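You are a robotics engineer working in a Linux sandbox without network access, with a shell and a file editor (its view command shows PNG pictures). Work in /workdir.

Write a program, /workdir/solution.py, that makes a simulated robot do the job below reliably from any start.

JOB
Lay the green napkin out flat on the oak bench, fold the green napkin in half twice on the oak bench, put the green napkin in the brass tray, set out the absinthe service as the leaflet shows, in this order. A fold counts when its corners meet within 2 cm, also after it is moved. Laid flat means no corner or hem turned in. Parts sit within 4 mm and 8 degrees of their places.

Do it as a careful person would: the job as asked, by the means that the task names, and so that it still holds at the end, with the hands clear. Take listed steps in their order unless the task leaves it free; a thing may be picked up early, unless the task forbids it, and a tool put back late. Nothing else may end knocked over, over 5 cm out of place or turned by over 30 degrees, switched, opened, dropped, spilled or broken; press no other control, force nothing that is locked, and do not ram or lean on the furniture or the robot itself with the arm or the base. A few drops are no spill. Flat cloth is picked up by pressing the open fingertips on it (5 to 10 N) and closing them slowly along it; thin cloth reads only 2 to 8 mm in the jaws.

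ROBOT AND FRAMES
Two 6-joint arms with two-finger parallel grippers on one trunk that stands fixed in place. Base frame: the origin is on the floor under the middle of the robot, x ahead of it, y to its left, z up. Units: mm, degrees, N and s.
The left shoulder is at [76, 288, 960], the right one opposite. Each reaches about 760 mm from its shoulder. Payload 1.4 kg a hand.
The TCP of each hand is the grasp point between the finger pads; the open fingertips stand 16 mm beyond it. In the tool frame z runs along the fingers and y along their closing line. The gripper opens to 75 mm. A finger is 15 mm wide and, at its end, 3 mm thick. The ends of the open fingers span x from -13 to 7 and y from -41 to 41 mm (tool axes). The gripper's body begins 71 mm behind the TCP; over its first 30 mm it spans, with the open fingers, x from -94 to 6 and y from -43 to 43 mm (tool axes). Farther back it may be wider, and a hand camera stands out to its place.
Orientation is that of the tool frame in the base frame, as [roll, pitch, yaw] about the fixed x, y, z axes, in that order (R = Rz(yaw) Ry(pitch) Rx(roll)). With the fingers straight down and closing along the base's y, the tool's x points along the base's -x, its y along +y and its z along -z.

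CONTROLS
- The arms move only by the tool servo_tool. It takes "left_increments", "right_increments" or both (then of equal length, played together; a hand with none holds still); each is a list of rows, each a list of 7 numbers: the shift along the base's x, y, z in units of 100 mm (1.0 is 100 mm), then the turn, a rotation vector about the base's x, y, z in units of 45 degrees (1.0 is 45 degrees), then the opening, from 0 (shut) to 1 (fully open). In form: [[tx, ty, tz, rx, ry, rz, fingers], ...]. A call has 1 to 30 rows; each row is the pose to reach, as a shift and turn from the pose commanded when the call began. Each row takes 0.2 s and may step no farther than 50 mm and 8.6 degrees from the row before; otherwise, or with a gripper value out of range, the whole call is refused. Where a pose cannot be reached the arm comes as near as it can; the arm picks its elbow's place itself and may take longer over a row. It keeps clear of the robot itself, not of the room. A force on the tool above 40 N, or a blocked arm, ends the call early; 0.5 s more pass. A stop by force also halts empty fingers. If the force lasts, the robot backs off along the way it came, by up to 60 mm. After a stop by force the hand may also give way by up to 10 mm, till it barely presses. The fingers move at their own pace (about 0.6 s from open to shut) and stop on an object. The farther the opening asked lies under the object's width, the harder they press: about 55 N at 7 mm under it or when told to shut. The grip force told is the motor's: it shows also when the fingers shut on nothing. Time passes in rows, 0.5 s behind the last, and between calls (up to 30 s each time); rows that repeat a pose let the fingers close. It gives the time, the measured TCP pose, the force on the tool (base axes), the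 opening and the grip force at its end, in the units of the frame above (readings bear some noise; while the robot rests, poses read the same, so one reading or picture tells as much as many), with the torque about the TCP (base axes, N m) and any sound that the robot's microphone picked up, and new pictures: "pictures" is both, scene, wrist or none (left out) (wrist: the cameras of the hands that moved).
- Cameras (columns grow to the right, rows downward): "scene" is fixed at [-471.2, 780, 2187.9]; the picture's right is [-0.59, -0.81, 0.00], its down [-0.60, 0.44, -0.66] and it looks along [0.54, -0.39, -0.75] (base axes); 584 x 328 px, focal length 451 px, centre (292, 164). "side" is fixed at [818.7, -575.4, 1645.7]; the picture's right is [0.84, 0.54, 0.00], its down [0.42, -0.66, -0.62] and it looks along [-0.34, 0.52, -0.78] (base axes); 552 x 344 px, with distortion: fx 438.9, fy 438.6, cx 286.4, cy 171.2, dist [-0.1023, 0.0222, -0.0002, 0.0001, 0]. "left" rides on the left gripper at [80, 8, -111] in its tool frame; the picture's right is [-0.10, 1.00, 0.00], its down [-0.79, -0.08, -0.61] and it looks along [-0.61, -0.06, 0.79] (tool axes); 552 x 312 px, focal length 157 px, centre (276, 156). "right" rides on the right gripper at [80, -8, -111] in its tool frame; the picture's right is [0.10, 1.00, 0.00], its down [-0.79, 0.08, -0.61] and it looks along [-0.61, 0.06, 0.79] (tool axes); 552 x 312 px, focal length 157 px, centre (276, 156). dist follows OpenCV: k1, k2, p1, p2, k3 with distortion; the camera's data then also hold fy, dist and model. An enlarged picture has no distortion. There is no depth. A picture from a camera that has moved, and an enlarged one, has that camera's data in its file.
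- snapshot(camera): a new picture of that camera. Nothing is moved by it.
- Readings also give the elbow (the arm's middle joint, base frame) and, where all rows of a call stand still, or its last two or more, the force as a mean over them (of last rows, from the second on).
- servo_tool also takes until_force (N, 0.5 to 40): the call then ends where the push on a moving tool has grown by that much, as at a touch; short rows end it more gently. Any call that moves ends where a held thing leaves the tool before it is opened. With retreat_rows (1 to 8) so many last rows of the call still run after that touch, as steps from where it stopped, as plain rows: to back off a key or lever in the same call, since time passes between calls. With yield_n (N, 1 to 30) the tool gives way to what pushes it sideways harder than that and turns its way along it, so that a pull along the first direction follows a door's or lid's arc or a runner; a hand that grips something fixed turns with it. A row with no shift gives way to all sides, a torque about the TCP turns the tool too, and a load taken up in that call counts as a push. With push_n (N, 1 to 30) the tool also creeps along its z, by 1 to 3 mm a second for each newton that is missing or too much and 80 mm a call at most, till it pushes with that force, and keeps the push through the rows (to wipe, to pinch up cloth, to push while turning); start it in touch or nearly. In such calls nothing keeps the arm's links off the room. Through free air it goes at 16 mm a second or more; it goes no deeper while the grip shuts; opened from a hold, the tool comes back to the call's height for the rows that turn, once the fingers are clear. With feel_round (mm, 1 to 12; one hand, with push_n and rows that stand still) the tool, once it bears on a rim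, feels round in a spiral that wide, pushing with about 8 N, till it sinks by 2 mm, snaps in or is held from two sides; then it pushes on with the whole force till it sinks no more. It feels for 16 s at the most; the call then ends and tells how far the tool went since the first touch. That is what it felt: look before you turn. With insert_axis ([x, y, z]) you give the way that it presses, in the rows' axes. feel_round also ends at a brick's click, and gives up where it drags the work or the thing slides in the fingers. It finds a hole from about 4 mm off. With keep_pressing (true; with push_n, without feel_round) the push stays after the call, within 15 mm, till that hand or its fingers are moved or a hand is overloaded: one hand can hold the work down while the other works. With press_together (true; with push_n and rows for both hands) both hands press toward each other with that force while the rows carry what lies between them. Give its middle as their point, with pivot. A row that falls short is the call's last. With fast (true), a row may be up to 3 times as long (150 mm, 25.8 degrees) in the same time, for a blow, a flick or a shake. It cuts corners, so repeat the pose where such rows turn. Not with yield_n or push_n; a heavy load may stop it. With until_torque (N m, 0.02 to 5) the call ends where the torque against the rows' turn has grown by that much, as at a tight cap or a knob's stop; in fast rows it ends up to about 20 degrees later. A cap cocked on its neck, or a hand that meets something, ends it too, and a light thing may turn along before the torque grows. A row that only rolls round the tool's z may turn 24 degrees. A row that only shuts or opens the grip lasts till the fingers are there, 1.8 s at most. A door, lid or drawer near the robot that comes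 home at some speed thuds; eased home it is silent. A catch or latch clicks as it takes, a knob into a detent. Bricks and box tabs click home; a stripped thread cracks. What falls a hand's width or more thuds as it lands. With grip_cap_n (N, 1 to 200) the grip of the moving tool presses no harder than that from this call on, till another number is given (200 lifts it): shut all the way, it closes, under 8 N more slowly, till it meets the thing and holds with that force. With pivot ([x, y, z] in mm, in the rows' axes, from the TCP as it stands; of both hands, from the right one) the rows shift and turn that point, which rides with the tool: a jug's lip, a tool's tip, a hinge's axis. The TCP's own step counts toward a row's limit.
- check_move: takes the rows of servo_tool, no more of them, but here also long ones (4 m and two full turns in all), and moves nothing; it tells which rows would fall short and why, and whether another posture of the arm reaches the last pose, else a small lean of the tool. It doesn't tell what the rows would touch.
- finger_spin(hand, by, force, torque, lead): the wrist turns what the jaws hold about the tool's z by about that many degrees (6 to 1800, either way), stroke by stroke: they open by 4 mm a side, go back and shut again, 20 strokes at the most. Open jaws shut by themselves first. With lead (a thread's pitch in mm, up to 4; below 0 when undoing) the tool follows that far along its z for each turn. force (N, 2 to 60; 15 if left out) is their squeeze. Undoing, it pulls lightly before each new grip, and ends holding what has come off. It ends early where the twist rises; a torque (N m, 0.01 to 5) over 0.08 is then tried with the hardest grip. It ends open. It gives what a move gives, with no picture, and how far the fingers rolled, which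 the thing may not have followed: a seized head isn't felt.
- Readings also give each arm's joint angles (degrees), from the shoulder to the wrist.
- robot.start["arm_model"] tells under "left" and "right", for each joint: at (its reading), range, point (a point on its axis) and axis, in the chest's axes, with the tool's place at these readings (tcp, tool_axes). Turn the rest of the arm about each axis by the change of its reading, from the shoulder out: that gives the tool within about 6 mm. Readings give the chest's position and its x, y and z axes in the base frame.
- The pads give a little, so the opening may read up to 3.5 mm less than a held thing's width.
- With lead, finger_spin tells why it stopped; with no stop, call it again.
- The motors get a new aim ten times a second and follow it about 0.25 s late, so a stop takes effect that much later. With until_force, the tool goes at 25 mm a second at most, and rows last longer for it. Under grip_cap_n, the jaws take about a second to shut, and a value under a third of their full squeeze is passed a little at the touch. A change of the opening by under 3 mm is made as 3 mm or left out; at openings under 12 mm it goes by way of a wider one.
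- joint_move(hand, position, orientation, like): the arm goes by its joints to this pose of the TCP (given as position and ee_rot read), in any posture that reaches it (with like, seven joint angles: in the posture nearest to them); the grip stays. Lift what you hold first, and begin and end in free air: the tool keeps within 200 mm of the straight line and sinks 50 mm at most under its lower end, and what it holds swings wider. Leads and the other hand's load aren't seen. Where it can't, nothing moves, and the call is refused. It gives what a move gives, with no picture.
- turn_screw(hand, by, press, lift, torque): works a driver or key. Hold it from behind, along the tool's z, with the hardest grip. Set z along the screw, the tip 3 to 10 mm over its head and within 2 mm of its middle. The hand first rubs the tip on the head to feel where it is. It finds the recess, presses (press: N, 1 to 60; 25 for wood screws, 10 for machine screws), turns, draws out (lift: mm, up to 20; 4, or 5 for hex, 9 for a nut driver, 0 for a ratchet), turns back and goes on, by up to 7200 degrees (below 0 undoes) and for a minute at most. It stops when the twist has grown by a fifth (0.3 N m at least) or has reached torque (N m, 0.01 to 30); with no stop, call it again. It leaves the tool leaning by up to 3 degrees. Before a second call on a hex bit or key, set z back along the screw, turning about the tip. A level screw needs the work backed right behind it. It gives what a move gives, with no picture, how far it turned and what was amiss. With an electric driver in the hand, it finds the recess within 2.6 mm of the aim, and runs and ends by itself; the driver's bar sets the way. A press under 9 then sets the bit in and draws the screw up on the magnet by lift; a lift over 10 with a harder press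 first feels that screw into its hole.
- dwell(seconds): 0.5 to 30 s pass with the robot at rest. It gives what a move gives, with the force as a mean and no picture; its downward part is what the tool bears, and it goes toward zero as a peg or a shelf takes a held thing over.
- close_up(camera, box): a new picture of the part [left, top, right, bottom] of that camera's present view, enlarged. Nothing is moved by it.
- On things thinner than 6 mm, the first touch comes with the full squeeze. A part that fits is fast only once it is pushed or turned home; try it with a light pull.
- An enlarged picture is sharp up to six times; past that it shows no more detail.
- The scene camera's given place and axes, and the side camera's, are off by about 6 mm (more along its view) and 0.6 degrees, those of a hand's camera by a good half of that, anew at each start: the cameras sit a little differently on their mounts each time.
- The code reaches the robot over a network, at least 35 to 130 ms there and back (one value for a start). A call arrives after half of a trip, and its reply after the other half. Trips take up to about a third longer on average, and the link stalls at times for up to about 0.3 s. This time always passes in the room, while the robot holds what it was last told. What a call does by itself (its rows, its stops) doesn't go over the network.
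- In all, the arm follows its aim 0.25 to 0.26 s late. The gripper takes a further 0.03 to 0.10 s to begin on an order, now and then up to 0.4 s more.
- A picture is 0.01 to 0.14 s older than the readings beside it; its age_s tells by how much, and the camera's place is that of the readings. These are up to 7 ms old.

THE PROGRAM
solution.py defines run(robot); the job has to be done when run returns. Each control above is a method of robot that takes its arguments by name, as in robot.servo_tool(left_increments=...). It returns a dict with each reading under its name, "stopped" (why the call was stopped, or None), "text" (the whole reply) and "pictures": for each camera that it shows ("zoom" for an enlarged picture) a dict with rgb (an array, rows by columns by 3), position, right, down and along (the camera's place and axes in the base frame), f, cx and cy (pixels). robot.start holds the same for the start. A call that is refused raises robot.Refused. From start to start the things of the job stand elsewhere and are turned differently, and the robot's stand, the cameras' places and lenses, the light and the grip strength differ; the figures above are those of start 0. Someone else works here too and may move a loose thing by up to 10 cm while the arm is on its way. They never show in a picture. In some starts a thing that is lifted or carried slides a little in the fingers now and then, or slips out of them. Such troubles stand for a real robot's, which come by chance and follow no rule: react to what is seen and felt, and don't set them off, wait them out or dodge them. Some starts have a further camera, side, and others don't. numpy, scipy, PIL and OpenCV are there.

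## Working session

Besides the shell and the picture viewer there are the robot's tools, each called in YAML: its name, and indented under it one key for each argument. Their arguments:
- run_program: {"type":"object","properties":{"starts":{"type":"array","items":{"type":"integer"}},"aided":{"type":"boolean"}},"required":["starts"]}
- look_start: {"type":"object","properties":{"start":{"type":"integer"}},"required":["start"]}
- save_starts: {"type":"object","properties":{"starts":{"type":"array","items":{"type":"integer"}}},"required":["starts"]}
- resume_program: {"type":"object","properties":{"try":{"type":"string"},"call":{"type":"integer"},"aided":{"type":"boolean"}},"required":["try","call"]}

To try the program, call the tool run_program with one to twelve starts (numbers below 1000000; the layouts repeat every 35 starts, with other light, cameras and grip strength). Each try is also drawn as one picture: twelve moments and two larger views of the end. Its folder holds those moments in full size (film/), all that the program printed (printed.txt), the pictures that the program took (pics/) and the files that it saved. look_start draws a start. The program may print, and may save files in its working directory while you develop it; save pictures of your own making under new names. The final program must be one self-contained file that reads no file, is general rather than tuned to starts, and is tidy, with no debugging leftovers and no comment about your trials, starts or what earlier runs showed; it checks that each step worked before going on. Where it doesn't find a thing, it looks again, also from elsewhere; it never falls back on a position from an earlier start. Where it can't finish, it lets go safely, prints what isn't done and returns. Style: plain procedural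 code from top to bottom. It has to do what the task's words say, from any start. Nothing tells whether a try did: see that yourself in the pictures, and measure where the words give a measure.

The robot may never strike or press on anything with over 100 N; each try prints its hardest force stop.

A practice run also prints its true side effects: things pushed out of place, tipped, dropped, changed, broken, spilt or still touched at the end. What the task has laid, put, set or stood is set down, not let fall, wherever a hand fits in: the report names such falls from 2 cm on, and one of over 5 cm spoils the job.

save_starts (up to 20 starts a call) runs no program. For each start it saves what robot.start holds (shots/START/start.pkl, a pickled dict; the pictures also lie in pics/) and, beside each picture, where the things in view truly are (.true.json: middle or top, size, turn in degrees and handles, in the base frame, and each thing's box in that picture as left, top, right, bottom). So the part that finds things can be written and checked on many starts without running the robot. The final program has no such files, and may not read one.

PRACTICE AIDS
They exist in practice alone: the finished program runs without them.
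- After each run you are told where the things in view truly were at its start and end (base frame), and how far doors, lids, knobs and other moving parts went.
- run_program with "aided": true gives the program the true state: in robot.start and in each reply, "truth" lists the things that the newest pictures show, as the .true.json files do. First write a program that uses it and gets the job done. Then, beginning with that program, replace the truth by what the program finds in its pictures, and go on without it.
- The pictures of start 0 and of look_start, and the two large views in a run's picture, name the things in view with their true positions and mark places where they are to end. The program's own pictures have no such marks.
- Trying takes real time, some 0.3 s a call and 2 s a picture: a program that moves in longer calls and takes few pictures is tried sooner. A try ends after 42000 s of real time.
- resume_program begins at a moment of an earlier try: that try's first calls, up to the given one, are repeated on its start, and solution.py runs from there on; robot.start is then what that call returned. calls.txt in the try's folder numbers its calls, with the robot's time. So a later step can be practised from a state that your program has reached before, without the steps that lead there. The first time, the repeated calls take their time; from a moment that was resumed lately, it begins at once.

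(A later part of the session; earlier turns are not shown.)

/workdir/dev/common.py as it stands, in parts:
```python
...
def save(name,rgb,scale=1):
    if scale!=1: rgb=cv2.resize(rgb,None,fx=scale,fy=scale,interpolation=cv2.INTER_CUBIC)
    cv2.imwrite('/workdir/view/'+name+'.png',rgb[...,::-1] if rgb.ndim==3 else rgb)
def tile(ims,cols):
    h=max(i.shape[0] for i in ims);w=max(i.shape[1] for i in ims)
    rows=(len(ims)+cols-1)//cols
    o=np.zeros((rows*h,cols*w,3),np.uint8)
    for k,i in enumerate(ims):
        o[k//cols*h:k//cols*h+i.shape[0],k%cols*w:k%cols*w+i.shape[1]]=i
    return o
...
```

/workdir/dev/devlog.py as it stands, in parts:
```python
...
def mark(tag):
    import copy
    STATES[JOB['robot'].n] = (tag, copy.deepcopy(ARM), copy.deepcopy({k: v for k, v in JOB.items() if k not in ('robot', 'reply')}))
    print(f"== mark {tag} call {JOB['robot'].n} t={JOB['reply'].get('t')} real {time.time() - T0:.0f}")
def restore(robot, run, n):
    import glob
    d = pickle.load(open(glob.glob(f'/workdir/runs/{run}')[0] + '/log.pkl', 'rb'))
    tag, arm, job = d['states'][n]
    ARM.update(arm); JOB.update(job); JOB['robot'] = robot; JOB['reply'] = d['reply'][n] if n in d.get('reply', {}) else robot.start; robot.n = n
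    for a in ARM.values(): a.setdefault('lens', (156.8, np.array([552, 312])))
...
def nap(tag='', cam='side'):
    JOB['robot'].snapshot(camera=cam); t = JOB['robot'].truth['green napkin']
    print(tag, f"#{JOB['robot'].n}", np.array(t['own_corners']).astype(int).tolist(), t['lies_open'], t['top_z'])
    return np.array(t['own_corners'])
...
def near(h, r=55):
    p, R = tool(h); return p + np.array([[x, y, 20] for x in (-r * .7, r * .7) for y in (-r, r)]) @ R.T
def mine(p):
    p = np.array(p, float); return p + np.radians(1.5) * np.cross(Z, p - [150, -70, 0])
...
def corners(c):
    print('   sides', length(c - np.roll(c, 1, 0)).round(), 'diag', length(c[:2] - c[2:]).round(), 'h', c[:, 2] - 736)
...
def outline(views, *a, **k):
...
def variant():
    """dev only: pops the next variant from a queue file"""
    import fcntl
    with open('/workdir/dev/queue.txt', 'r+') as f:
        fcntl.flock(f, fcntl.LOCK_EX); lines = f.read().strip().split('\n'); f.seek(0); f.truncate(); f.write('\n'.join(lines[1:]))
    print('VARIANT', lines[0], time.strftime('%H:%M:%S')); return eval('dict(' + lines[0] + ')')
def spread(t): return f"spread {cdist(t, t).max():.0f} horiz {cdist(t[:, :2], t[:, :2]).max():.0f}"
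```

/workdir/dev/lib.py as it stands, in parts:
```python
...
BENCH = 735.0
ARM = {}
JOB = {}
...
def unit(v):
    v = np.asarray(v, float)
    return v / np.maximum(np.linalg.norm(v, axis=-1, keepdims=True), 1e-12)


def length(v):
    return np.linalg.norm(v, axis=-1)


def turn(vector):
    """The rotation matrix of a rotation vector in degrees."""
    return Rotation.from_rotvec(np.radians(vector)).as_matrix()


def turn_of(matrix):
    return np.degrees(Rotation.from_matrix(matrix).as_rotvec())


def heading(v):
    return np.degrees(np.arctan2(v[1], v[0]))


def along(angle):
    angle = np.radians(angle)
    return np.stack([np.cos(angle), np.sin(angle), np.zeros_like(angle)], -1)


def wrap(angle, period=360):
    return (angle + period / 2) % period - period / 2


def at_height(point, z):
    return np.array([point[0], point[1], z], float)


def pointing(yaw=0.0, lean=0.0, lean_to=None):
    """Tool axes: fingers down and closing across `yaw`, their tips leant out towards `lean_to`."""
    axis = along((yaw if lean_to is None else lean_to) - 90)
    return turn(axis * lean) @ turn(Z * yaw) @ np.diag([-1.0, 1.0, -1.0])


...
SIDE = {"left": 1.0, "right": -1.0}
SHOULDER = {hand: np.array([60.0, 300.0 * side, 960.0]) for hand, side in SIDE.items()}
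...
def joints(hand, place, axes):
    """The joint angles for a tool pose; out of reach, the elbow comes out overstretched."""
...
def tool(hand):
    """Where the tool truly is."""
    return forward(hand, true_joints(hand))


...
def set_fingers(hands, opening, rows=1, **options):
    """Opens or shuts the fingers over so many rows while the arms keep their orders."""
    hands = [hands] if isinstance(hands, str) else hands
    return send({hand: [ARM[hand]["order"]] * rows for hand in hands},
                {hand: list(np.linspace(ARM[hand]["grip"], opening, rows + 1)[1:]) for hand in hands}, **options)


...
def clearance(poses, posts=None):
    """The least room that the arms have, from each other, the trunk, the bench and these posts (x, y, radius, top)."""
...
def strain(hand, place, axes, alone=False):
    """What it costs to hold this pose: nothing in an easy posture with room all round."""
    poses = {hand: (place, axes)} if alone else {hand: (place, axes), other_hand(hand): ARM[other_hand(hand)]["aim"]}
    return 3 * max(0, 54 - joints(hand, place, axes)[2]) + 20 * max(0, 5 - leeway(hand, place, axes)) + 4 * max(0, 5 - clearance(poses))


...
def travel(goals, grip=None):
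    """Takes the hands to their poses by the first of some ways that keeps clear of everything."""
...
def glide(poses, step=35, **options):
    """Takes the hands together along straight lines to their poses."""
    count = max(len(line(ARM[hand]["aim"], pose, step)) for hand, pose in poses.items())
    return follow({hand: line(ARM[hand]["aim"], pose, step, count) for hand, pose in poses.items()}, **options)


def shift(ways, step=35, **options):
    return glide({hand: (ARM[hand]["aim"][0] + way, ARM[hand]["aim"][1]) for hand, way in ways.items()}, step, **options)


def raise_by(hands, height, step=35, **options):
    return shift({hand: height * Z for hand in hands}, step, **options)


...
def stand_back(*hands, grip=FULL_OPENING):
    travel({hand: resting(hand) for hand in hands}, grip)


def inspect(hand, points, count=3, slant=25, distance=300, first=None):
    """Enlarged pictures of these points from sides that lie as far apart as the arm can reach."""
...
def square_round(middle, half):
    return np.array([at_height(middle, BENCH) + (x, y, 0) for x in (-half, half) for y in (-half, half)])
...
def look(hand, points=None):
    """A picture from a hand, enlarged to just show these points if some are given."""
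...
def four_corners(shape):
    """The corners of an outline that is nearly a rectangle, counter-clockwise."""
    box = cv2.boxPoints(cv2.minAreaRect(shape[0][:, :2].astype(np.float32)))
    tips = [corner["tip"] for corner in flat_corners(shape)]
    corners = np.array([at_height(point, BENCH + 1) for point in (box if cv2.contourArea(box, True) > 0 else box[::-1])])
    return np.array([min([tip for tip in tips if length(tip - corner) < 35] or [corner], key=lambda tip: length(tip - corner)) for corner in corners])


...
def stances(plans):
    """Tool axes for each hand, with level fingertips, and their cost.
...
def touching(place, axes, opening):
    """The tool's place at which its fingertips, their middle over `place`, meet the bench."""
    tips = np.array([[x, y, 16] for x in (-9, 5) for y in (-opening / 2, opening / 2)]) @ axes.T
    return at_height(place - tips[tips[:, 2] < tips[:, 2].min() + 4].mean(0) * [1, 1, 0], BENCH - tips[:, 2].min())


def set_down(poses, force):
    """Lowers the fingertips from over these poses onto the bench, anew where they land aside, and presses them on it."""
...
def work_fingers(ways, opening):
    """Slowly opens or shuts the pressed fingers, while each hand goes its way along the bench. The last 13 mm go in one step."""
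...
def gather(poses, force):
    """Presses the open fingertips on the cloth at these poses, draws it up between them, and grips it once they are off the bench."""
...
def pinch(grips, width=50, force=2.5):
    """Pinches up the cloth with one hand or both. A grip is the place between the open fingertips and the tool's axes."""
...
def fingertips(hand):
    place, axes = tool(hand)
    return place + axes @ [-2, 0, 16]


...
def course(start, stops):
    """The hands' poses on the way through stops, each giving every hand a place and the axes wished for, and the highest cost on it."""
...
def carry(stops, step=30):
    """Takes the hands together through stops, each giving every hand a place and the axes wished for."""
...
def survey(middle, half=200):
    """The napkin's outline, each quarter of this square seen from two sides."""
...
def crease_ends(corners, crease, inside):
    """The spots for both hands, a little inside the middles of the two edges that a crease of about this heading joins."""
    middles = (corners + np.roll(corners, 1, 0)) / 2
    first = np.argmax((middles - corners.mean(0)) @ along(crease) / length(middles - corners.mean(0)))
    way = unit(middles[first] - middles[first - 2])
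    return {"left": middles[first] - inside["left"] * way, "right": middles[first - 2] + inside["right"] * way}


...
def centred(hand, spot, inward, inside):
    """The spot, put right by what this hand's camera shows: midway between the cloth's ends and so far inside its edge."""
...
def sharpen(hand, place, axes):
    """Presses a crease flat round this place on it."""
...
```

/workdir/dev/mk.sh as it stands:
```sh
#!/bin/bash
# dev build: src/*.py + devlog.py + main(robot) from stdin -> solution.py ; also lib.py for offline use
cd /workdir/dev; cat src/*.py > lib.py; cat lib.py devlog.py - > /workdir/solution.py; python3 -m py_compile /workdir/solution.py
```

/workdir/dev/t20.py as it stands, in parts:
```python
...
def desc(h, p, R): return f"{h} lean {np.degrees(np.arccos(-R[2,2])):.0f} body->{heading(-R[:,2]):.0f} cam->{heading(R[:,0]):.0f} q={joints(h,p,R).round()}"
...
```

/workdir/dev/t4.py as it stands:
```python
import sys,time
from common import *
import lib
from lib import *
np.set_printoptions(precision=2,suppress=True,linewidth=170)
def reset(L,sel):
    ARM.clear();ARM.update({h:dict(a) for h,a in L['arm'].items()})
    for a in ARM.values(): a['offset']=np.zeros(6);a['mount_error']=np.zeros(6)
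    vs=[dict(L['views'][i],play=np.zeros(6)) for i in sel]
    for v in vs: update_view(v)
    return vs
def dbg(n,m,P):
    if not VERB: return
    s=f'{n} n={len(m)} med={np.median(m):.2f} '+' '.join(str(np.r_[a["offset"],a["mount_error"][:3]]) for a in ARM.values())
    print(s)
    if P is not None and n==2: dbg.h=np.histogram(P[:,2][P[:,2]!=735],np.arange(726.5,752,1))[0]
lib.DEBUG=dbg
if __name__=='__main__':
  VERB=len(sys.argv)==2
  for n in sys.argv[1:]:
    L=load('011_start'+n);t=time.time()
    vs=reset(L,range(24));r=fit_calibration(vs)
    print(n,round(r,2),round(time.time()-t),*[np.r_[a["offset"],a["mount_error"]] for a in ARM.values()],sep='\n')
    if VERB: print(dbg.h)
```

```bash
cd /workdir/dev; cat > m_tmp.py <<'E'
def lay_stops(spots, axes, hanging, end, crease, back, tilt):
    across, start = spots["left"] - spots["right"], (spots["left"] + spots["right"]) / 2
    swivel, trail = wrap(crease - heading(across)), back * along(crease - 90)
    return [{hand: (at_height(place + side * length(across) / 2 * along(crease + (share - 1) * swivel), BENCH + 16 + height),
                     turn(t * np.cross(trail, Z)) @ turn(share * swivel * Z) @ axes[hand]) for hand, side in SIDE.items()}
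             for place, height, share, t in [(start, hanging + 40, 1, 0), (end + 220 * trail, hanging + 30, 1, 20), (end + 210 * trail, hanging + 10, 1, 20),
                                             (end + 135 * trail, hanging - 22, 1, 25), (end + 60 * trail, hanging - 75, 1, tilt), (end + 20 * trail, 30, 1, tilt), (end, 20, 1, tilt)]]
def twist(hand, place, to, spin):
    axes, _ = stances({hand: (place, [heading(place - SHOULDER[hand]) + 90 - spin / 2], 0, to, spin)}); axes = axes[hand]
    pose = touching(place, axes, 75), axes
    travel({hand: (pose[0] + 80 * Z, axes)}, grip=75); set_down({hand: pose}, 5)
    glide({hand: (touching(to, turn(spin * Z) @ axes, 75), turn(spin * Z) @ axes)}, 12, free=False)
    raise_by([hand], 2, push=0 * Z, free=False); raise_by([hand], 80)
def fold2(V):
    c = four_corners(JOB['shape']); inside = dict(left=V['il'], right=V['ir']); width = V['w']
    spots = crease_ends(c, 90, inside); across = unit(spots["left"] - spots["right"]); hd = heading(across)
    axes = dict(left=pointing(hd, -V['lean']), right=pointing(hd, V['rlean']))
    print(*[desc(h, at_height(spots[h], 751), axes[h]) for h in axes], clearance({h: (touching(spots[h], axes[h], width), axes[h]) for h in SIDE}))
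    travel({hand: (touching(spots[hand], axes[hand], width) + 70 * Z, axes[hand]) for hand in SIDE}, grip=width)
    spots = {hand: centred(hand, spots[hand], -side * across, inside[hand]) for hand, side in SIDE.items()}
    if V.get('sharpen'):
        sharpen("right", spots["right"], axes["right"])
        glide({"right": (touching(spots["right"], axes["right"], width) + 70 * Z, axes["right"])}, grip=width); mark('sharp')
        spots = {hand: centred(hand, spots[hand], -side * across, inside[hand]) for hand, side in SIDE.items()}
    t0 = nap('before')
    def report(tag):
        t = nap(tag); mark(tag); print('   moved', ((t - t0) @ np.cross(across, Z)).round(), ((t - t0) @ across).round(), [ARM[h]['opening'] for h in SIDE])
        for h in SIDE: look(h, near(h, 60))
    poses = {hand: (touching(spots[hand], axes[hand], width), axes[hand]) for hand in SIDE}
    if V.get('pre'):
        set_down(poses, V['f']); work_fingers({hand: 0 * Z for hand in poses}, V['pre']); raise_by(poses, 2, push=0 * Z, free=False); raise_by(poses, 6, free=False)
        set_fingers(list(SIDE), width); report('pre')
    gather(poses, V['f']); report('pinched')
    crease = 90; stops = lay_stops(spots, axes, V.get('hang', 158), np.array([335, 110, 0.]), crease, 1, V['tilt'])
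    carry(stops[:2], 20); nap('hang'); mark('hang')
    for h in SIDE: look(h, near(h, 60))
    carry(stops[2:], 15); print(spread(nap('down'))); mark('down')
    set_fingers(list(SIDE), 40)
    shift({hand: 30 * Z + 45 * side * along(crease) for hand, side in SIDE.items()}, 12, free=False)
    raise_by(SIDE, 60); print(spread(nap('quarter'))); mark('quarter')
    for h in SIDE: look(h)
def main(robot):
    restore(robot, '066_start0', 227); V = variant()
    c = four_corners(JOB['shape']); mid = c.mean(0); sp = crease_ends(c, 48, dict(left=0, right=0)); spin = 88 - heading(sp['left'] - sp['right'])
    stand_back('right'); twist('left', mid - 30 * along(48), np.array([420, 85, 736.]), spin); corners(nap('twisted'))
    JOB['shape'] = survey(np.array([420, 115, 736.]), 170); mark('strip')
    fold2(V)
E
./mk.sh < m_tmp.py
cat > queue.txt <<'E'
il=11, ir=8, w=73, f=10, lean=37, rlean=12, sharpen=1, tilt=25
E
```

```text
(no output)
```

resume_program:
  try: "066_start0"
  call: 227
  aided: true

```text
start 0: the program ran to its end; ended at 652 s after 69 calls; force stops 0; side effects: none; picture: runs/069_start0/film.png
truly, at the start (base frame, mm): green napkin middle [499.0, 104.0, 758.0], its own corners [[436.0, 115.0, 736.0], [488.0, -4.0, 736.0], [492.0, 109.0, 806.0], [510.0, 226.0, 736.0]], 18% lying open; oak bench top [587.0, 220.0, 735.0], turned -90.0 degrees; linen tray top [439.0, 413.0, 739.0], turned -93.0 degrees; walnut serving plank middle [515.0, -259.0, 766.0], turned -91.0 degrees; reservoir glass middle [247.0, -173.0, 789.0], turned 176.0 degrees; small carafe middle [411.0, -188.0, 800.0], turned -63.0 degrees; absinthe miniature middle [394.0, -285.0, 784.0], turned -148.0 degrees; dripper bowl middle [282.0, -248.0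, 756.0], turned -173.0 degrees; absinthe sugar cube middle [304.0, -149.0, 752.0], turned -151.0 degrees; carafe stopper middle [294.0, -391.0, 759.0], turned 71.0 degrees; stirrer middle [369.0, -371.0, 803.0], turned -91.0 degrees; absinthe board middle [401.0, -258.0, 753.0], turned -91.0 degrees; brass tray middle [439.0, 413.0, 746.0], turned -93.0 degrees
truly, at the end (base frame, mm): green napkin middle [412.0, 113.0, 739.0], its own corners [[511.0, 174.0, 736.0], [509.0, 213.0, 736.0], [490.0, 231.0, 737.0], [480.0, 185.0, 736.0]], 29% lying open; oak bench top [587.0, 220.0, 735.0], turned -90.0 degrees; linen tray top [399.0, 484.0, 739.0], turned -95.0 degrees; walnut serving plank middle [515.0, -259.0, 766.0], turned -91.0 degrees; reservoir glass middle [247.0, -173.0, 789.0], turned 176.0 degrees; small carafe middle [411.0, -188.0, 800.0], turned -63.0 degrees; absinthe miniature middle [394.0, -285.0, 784.0], turned -148.0 degrees; dripper bowl middle [282.0, -248.0, 756.0], turned -173.0 degrees; absinthe sugar cube middle [304.0, -149.0, 752.0], turned -151.0 degrees; carafe stopper middle [294.0, -391.0, 759.0], turned 71.0 degrees; stirrer middle [369.0, -371.0, 803.0], turned -91.0 degrees; absinthe board middle [401.0, -258.0, 753.0], turned -91.0 degrees; brass tray middle [399.0, 484.0, 746.0], turned -95.0 degrees
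VARIANT il=11, ir=8, w=73, f=10, lean=37, rlean=12, sharpen=1, tilt=25 12:56:28
   land {'left': array([-0.76,  1.39,  0.  ])}
twisted #236 [[277, 243, 736], [627, 110, 736], [627, 110, 739], [281, 239, 737]] 0.48 764.0
   sides [  6. 374.   3. 369.] diag [374. 369.] h [0. 0. 3. 1.]
== mark strip call 249 t=576.6 real 435
left lean 37 body->69 cam->-111 q=[ 0. 62. 80. 53. 56. 65.] right lean 12 body->-111 cam->-111 q=[ 45.  53.  81.  36.  85. -24.] 8.945433292246321
   centred left [186.5 186.5] 27.8
   centred right [167.2 165.6] -1.5
== mark sharp call 268 t=613.1 real 548
   centred left [187.5 188.5] 10.8
   centred right [169.1 168.9] 6.3
before #271 [[277, 243, 736], [627, 110, 736], [627, 111, 739], [281, 239, 737]] 0.48 757.0
   land {'left': array([1.46, 0.24, 0.  ]), 'right': array([-1.95, -2.2 ,  0.  ])}
pinched #282 [[293, 230, 736], [612, 137, 737], [605, 147, 739], [307, 227, 737]] 0.43 777.0
== mark pinched call 282 t=633.3 real 652
   moved [ 20. -24. -33.  29.] [-6. 20. 26. -2.] [2.6, 1.5]
   carry cost 0.5
hang #286 [[547, 169, 749], [574, 197, 755], [585, 210, 772], [551, 171, 766]] 0.07 950.0
== mark hang call 286 t=639.2 real 679
   carry cost 0.3
down #290 [[510, 174, 736], [508, 214, 736], [488, 231, 737], [479, 185, 736]] 0.27 783.0
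spread 61 horiz 61
== mark down call 290 t=645.8 real 710
quarter #294 [[511, 174, 736], [509, 213, 736], [490, 231, 737], [480, 185, 736]] 0.29 763.0
spread 61 horiz 61
== mark quarter call 294 t=652.0 real 723
```

```bash
cd /workdir/dev; cat > last.py <<'E'
import sys
from common import *
import glob
run=sys.argv[1]; nz=int(sys.argv[2]); ns=eval(sys.argv[3]); cols=int(sys.argv[4]) if len(sys.argv)>4 else 3
def L(f): return np.clip(255*(cv2.imread(f)[...,::-1]/255.)**0.6,0,255).astype(np.uint8)
fs=sorted(glob.glob(f'/workdir/runs/{run}*/pics/*.png'),key=lambda f:int(os.path.basename(f).split('_')[0]))
z=[f for f in fs if 'zoom' in f][-nz:] if nz else []; s=[f for f in fs if 'side' in f]; s=[s[k] for k in ns]
ims=[cv2.resize(L(f),(368,208),interpolation=cv2.INTER_AREA) for f in z]+[cv2.resize(L(f)[50:215,170:462],(368,208),interpolation=cv2.INTER_CUBIC) for f in s]
print([os.path.basename(f) for f in z+s]); save('z',tile(ims,cols))
E
python3 last.py 069 4 '[-6,-4,-3,-2,-1]'
```

```text
['330_zoom.png', '331_zoom.png', '334_zoom.png', '335_zoom.png', '280_side.png', '329_side.png', '333_side.png', '337_side.png', '341_side.png']
```

View /workdir/view/z.png

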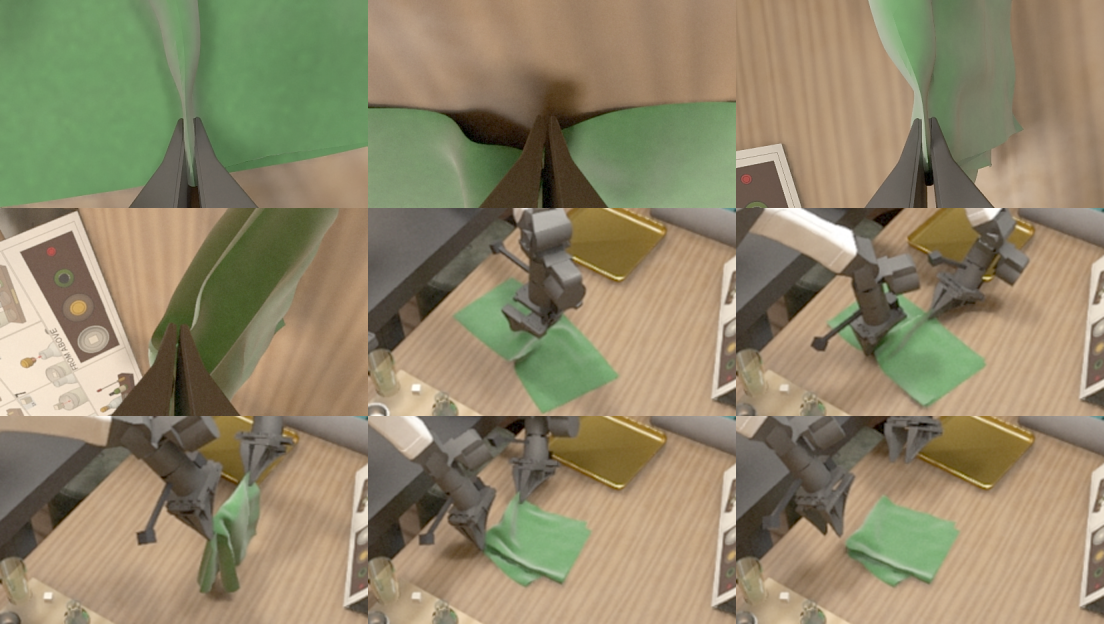

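```bash
cd /workdir/dev
cat > m_tmp.py <<'E'
def main(robot):
    restore(robot, '067_start0', 276); V = variant()
    for h in SIDE: ARM[h].update(order=ARM[h]['motors'], aim=tool(h)) if h == 'right' else None
    t = nap('start'); stand_back('right'); views = inspect('left', square_round((420, 90), 125), 2, 25, 300); shape = outline(views)
    c = four_corners(shape); print(c.round()); mark('seen')
    k = np.argmax(c @ [-1, 1, 0]); closed = c[(k + 1) % 4]; u = unit(c[(k + 2) % 4] - closed); v = np.cross(Z, u); print(u)
    pts = shape[0]; tip = mine(t[3]); 
    def edge(way, across_at): 
        sel = abs((pts - tip) @ v - across_at) < 4; return pts[sel][np.argmax(pts[sel] @ way)]
    pin = edge(-u, -15) + V['pin'] * u; start = edge(u, V['at']) + V['on'] * u; goal = start - u * ((start - tip) @ u - V['to']); print(pin, start, goal)
    axes, cost = stances({'left': (pin, [heading(u)], 0, pin, 0), 'right': (start, [heading(u)], 0, start, 0)}); print(cost, *[desc(h, p, axes[h]) for h, p in (('left', pin), ('right', start))])
    poses = {'left': (touching(pin, axes['left'], 0), axes['left']), 'right': (touching(start, axes['right'], 0), axes['right'])}
    travel({h: (p + 70 * Z, R) for h, (p, R) in poses.items()}, grip=0); mark('over')
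    set_down(poses, V['f']); nap('down'); look('right', near('right', 60))
    for k in range(2):
        shift({'right': (goal - start) / 2}, 4, free=False); print(spread(nap('pushed')), fingertips('right'), fingertips('left'))
    look('right', near('right', 60))
    raise_by(SIDE, 2, push=0 * Z, free=False); shift({'right': 10 * u + 10 * Z}, free=False); raise_by(SIDE, 70); print(spread(nap('after'))); mark('after')
    look('right', near('right', 60) - 60 * Z)
E
./mk.sh < m_tmp.py
cat > queue.txt <<'E'
pin=4, at=-45, on=-4, to=0, f=3
E
```

```text
(no output)
```

resume_program:
  try: "067_start0"
  call: 276
  aided: true

```text
start 0: the program ran to its end; ended at 649 s after 28 calls; force stops 0; side effects: none; picture: runs/070_start0/film.png
truly, at the start (base frame, mm): green napkin middle [499.0, 104.0, 758.0], its own corners [[436.0, 115.0, 736.0], [488.0, -4.0, 736.0], [492.0, 109.0, 806.0], [510.0, 226.0, 736.0]], 18% lying open; oak bench top [587.0, 220.0, 735.0], turned -90.0 degrees; linen tray top [439.0, 413.0, 739.0], turned -93.0 degrees; walnut serving plank middle [515.0, -259.0, 766.0], turned -91.0 degrees; reservoir glass middle [247.0, -173.0, 789.0], turned 176.0 degrees; small carafe middle [411.0, -188.0, 800.0], turned -63.0 degrees; absinthe miniature middle [394.0, -285.0, 784.0], turned -148.0 degrees; dripper bowl middle [282.0, -248.0, 756.0], turned -173.0 degrees; absinthe sugar cube middle [304.0, -149.0, 752.0], turned -151.0 degrees; carafe stopper middle [294.0, -391.0, 759.0], turned 71.0 degrees; stirrer middle [369.0, -371.0, 803.0], turned -91.0 degrees; absinthe board middle [401.0, -258.0, 753.0], turned -91.0 degrees; brass tray middle [439.0, 413.0, 746.0], turned -93.0 degrees
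truly, at the end (base frame, mm): green napkin middle [413.0, 65.0, 738.0], its own corners [[505.0, 149.0, 736.0], [527.0, 122.0, 738.0], [510.0, 143.0, 737.0], [499.0, 149.0, 736.0]], 27% lying open; oak bench top [587.0, 220.0, 735.0], turned -90.0 degrees; linen tray top [399.0, 484.0, 739.0], turned -95.0 degrees; walnut serving plank middle [515.0, -259.0, 766.0], turned -91.0 degrees; reservoir glass middle [247.0, -173.0, 789.0], turned 176.0 degrees; small carafe middle [411.0, -188.0, 800.0], turned -63.0 degrees; absinthe miniature middle [394.0, -285.0, 784.0], turned -148.0 degrees; dripper bowl middle [282.0, -248.0, 756.0], turned -173.0 degrees; absinthe sugar cube middle [304.0, -149.0, 752.0], turned -151.0 degrees; carafe stopper middle [294.0, -391.0, 759.0], turned 71.0 degrees; stirrer middle [369.0, -371.0, 803.0], turned -91.0 degrees; brass tray middle [399.0, 484.0, 746.0], turned -95.0 degrees; absinthe board middle [401.0, -258.0, 753.0], turned -91.0 degrees; absinthe leaflet middle [847.0, 383.0, 868.0], turned -74.0 degrees
VARIANT pin=4, at=-45, on=-4, to=0, f=3 13:12:45
start #277 [[507, 149, 736], [530, 120, 737], [514, 142, 739], [500, 148, 736]] 0.27 752.0
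!! call 278 None ['right hand out of reach, approached as far as the arm can: row 1 (row 1: the arm would meet the other arm; short by 20.0 mm and 4.0 degrees)']
   travel 2 15
!! call 282 None ['left hand out of reach, approached as far as the arm can: row 24 (row 24: the arm would meet the other arm; short by 6.0 mm and 7.0 degrees)']
[[307. -21. 736.]
 [489. -37. 736.]
 [503. 158. 736.]
 [324. 172. 736.]]
== mark seen call 283 t=616.7 real 296
[ 1.   -0.08  0.  ]
[326.99 159.87 736.  ] [519.81 112.97 736.  ] [490.8  115.39 736.  ]
59.30886184492235 left lean 0 body->-180 cam->85 q=[ 35.  34. 122.  23.  90. -60.] right lean 42 body->-95 cam->-95 q=[ 36.  80.  37.  33.  60. -40.]
   travel 4 -46
!! call 284 None ['right hand out of reach, approached as far as the arm can: row 1 (row 1: the arm would meet the other arm; short by 45.0 mm and 2.0 degrees)']
!! call 286 stopped in row 14 (right hand): the arm was blocked (forearm on the other arm); the commanded pose is now the measured one ['left hand out of reach, approached as far as the arm can: row 13 (row 13: the arm would meet the other arm; short by 7.0 mm and 3.0 degrees)']
== mark over call 287 t=627.9 real 305
   land {'left': array([ 2.78, -0.59,  0.  ]), 'right': array([-2.51,  0.58,  0.  ])}
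   land {'left': array([ 1.18, -0.65,  0.  ]), 'right': array([-1.21,  1.07,  0.  ])}
down #293 [[507, 149, 736], [531, 122, 737], [512, 144, 739], [500, 148, 736]] 0.27 752.0
pushed #296 [[507, 149, 736], [525, 122, 736], [511, 145, 741], [500, 148, 736]] 0.27 752.0
spread 36 horiz 36 [513.26 122.18 745.67] [326.98 159.24 735.98]
pushed #298 [[501, 148, 736], [512, 122, 736], [505, 142, 753], [497, 148, 736]] 0.26 756.0
spread 30 horiz 30 [498.61 122.56 745.38] [326.98 159.24 735.98]
after #303 [[505, 149, 736], [527, 122, 738], [510, 143, 737], [499, 149, 736]] 0.27 752.0
spread 39 horiz 39
== mark after call 303 t=648.6 real 408
```

```bash
cd /workdir/dev
cat > m_tmp.py <<'E'
def main(robot):
    restore(robot, '067_start0', 272); V = variant(); h = 'right'
    print(spread(nap('start'))); print(desc(h, *tool(h)), tool(h)[0])
    set_fingers('left', 40); shift({'left': np.array([-10, 40, 30.])}, 12, free=False); shift({'left': np.array([0, 60, 80.])}); stand_back('left'); print(spread(nap('left gone')))
    p0, R0 = ARM[h]['aim']; n = R0[:, 1] * np.sign(R0[0, 1]); d = along(40); side = np.cross(Z, d)
    def axes(yaw, lean, tilt): return turn(tilt * np.cross(along(yaw), Z) * 1) @ pointing(yaw + 90, lean)
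    print(heading(R0[:, 0]), heading(axes(-5, 30, 0)[:, 0]), length(turn_of(R0 @ axes(-5, 30, 40).T)), length(turn_of(R0 @ axes(-5, 30, -40).T)))
    sg = 1 if length(turn_of(R0 @ axes(-5, 30, 40).T)) < length(turn_of(R0 @ axes(-5, 30, -40).T)) else -1
    end = np.array([300, -20, 0.]); H = 235
    carry([{h: (at_height(p0 + 60 * d, 870), axes(15, 10, 20 * sg))}, {h: (at_height(p0 + 170 * d, 751 + H + 30), axes(40, V['lean'], 0))}], 20)
    print(spread(nap('hang'))); robot.snapshot(camera='scene'); mark('hang')
    if V.get('shake'):
        for k in range(3): shift({h: 25 * Z}, 50, free=False, rest=0); shift({h: -25 * Z}, 50, free=False, rest=0)
        print(spread(nap('shaken')))
    carry([{h: (at_height(end + r * d, 751 + z), axes(40, V['lean'], t * sg))} for r, z, t in [(290, H + 25, 20), (280, H + 5, 20), (170, H - 40, 25), (70, H - 130, 35), (20, 30, 40), (0, 10, 40)]], 18)
    print(spread(nap('down'))); mark('down')
    set_fingers(h, 40); shift({h: 30 * Z - 30 * d}, 12, free=False); raise_by([h], 80); print(spread(nap('after'))); look(h)
E
./mk.sh < m_tmp.py
cat > queue.txt <<'E'
lean=-12
E
```

```text
(no output)
```

resume_program:
  try: "067_start0"
  call: 272
  aided: true

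```text
start 0: the program ran to its end; ended at 630 s after 17 calls; force stops 0; side effects: none; picture: runs/071_start0/film.png
truly, at the start (base frame, mm): green napkin middle [499.0, 104.0, 758.0], its own corners [[436.0, 115.0, 736.0], [488.0, -4.0, 736.0], [492.0, 109.0, 806.0], [510.0, 226.0, 736.0]], 18% lying open; oak bench top [587.0, 220.0, 735.0], turned -90.0 degrees; linen tray top [439.0, 413.0, 739.0], turned -93.0 degrees; walnut serving plank middle [515.0, -259.0, 766.0], turned -91.0 degrees; reservoir glass middle [247.0, -173.0, 789.0], turned 176.0 degrees; small carafe middle [411.0, -188.0, 800.0], turned -63.0 degrees; absinthe miniature middle [394.0, -285.0, 784.0], turned -148.0 degrees; dripper bowl middle [282.0, -248.0, 756.0], turned -173.0 degrees; absinthe sugar cube middle [304.0, -149.0, 752.0], turned -151.0 degrees; carafe stopper middle [294.0, -391.0, 759.0], turned 71.0 degrees; stirrer middle [369.0, -371.0, 803.0], turned -91.0 degrees; absinthe board middle [401.0, -258.0, 753.0], turned -91.0 degrees; brass tray middle [439.0, 413.0, 746.0], turned -93.0 degrees
truly, at the end (base frame, mm): green napkin middle [380.0, 49.0, 743.0], its own corners [[478.0, 97.0, 736.0], [496.0, 94.0, 741.0], [486.0, 119.0, 747.0], [466.0, 131.0, 739.0]], 25% lying open; oak bench top [587.0, 220.0, 735.0], turned -90.0 degrees; linen tray top [399.0, 484.0, 739.0], turned -95.0 degrees; walnut serving plank middle [515.0, -259.0, 766.0], turned -91.0 degrees; reservoir glass middle [247.0, -173.0, 789.0], turned 176.0 degrees; small carafe middle [411.0, -188.0, 800.0], turned -63.0 degrees; absinthe miniature middle [394.0, -285.0, 784.0], turned -148.0 degrees; dripper bowl middle [282.0, -248.0, 756.0], turned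 -173.0 degrees; absinthe sugar cube middle [304.0, -149.0, 752.0], turned -151.0 degrees; carafe stopper middle [294.0, -391.0, 759.0], turned 71.0 degrees; stirrer middle [369.0, -371.0, 803.0], turned -91.0 degrees; absinthe board middle [401.0, -258.0, 753.0], turned -91.0 degrees; brass tray middle [399.0, 484.0, 746.0], turned -95.0 degrees
VARIANT lean=-12 13:23:00
start #273 [[507, 149, 736], [529, 120, 737], [513, 142, 738], [500, 148, 736]] 0.25 778.0
spread 40 horiz 40
right lean 33 body->-132 cam->-71 q=[ 54.  30. 129. -12.  93. -52.] [329.62  -2.57 763.02]
left gone #278 [[507, 149, 736], [530, 120, 737], [514, 142, 739], [500, 148, 736]] 0.26 768.0
spread 41 horiz 41
-70.4449828496027 -95.0 19.211347027092245 69.32769896464093
   carry cost 3.7
hang #280 [[492, 145, 763], [519, 129, 772], [508, 150, 772], [472, 131, 766]] 0.09 1013.0
spread 47 horiz 47
== mark hang call 281 t=614.7 real 347
   carry cost 3.9
down #284 [[477, 97, 736], [495, 94, 741], [486, 118, 747], [466, 130, 739]] 0.24 771.0
spread 46 horiz 46
== mark down call 284 t=623.6 real 384
after #288 [[478, 97, 736], [496, 94, 741], [486, 119, 747], [466, 131, 739]] 0.25 763.0
spread 48 horiz 48
```

```bash
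cd /workdir/dev; python3 - <<'E'
from common import *
import glob
def L(f): return np.clip(255*(cv2.imread(f)[...,::-1]/255.)**0.6,0,255).astype(np.uint8)
fs=sorted(glob.glob(f'/workdir/runs/071*/pics/*.png'),key=lambda f:int(os.path.basename(f).split('_')[0]))
s=[f for f in fs if 'side' in f]; sc=[f for f in fs if 'scene' in f][-1]
ims=[cv2.resize(L(s[-3])[20:215,170:462],(438,292),interpolation=cv2.INTER_CUBIC),cv2.resize(L(s[-1])[70:200,190:385],(438,292),interpolation=cv2.INTER_CUBIC)]
save('z',tile(ims,2))
E
```

```text
(no output)
```

View /workdir/view/z.png

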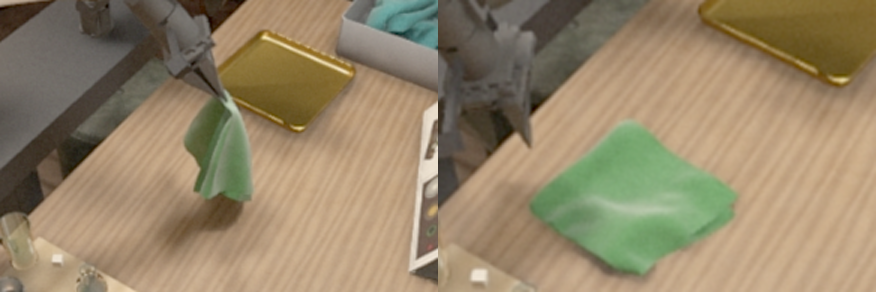

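```bash
cd /workdir/dev
cat > t22.py <<'E'
from t20 import *
def lay2(spots, axes, hanging, end, crease, tilt):
    across, start = spots["left"] - spots["right"], (spots["left"] + spots["right"]) / 2
    swivel, trail = wrap(crease - heading(across)), along(crease - 90)
    return [{hand: (at_height(place + side * length(across) / 2 * along(crease + (share - 1) * swivel), BENCH + 16 + height),
                     turn(t * np.cross(trail, Z)) @ turn(share * swivel * Z) @ axes[hand]) for hand, side in SIDE.items()}
             for place, height, share, t in [(start, 70, 0.5, 0), (start, hanging + 30, 1, 10), (end + 1.45 * hanging * trail, hanging + 15, 1, 20),
                                             (end + 0.9 * hanging * trail, hanging - 20, 1, 25), (end + 0.4 * hanging * trail, hanging / 2, 1, tilt), (end + 15 * trail, 20, 1, tilt), (end, 12, 1, tilt)]]
if __name__=='__main__':
  for c1 in (150,158):
    for mid in ((415,130),):
      mid=np.array([*mid,736.]); hd=c1-90; spots={'left':mid+82*along(hd),'right':mid-84*along(hd)}
      for rl in (12,28):
        axes=dict(left=pointing(hd,-37),right=pointing(hd,rl)); start={h:(touching(spots[h],axes[h],0),axes[h]) for h in SIDE}
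        for crease,end in ((75,(400,100)),(85,(400,100)),(85,(370,100))):
            stops=lay2(spots,axes,135,np.array([*end,0.]),crease,25); poses,worst=course(start,stops)
            dev=max(length(turn_of(p['left'][1]@pointing(crease,-37).T))*0+0 for p in poses)
            print(c1,rl,crease,end,[round(strain(h,*start[h],True)) for h in SIDE],round(clearance(start)),'worst',round(worst,1),'J3',min(joints('left',*p['left'])[2] for p in poses).round(),min(clearance(p) for p in poses).round())
E
python3 t22.py
```

```text
150 12 75 (400, 100) [0, 0] 9 worst 0.7 J3 56.0 9.0
150 12 85 (400, 100) [0, 0] 9 worst 0.7 J3 56.0 9.0
150 12 85 (370, 100) [0, 0] 9 worst 0.7 J3 60.0 9.0
150 28 75 (400, 100) [0, 0] 9 worst 0.7 J3 56.0 9.0
150 28 85 (400, 100) [0, 0] 9 worst 0.7 J3 56.0 9.0
150 28 85 (370, 100) [0, 0] 9 worst 0.7 J3 60.0 9.0
158 12 75 (400, 100) [0, 0] 9 worst 0.7 J3 56.0 9.0
158 12 85 (400, 100) [0, 0] 9 worst 0.7 J3 56.0 9.0
158 12 85 (370, 100) [0, 0] 9 worst 0.7 J3 67.0 9.0
158 28 75 (400, 100) [0, 0] 9 worst 0.7 J3 56.0 9.0
158 28 85 (400, 100) [0, 0] 9 worst 0.7 J3 56.0 9.0
158 28 85 (370, 100) [0, 0] 9 worst 0.7 J3 67.0 9.0
```

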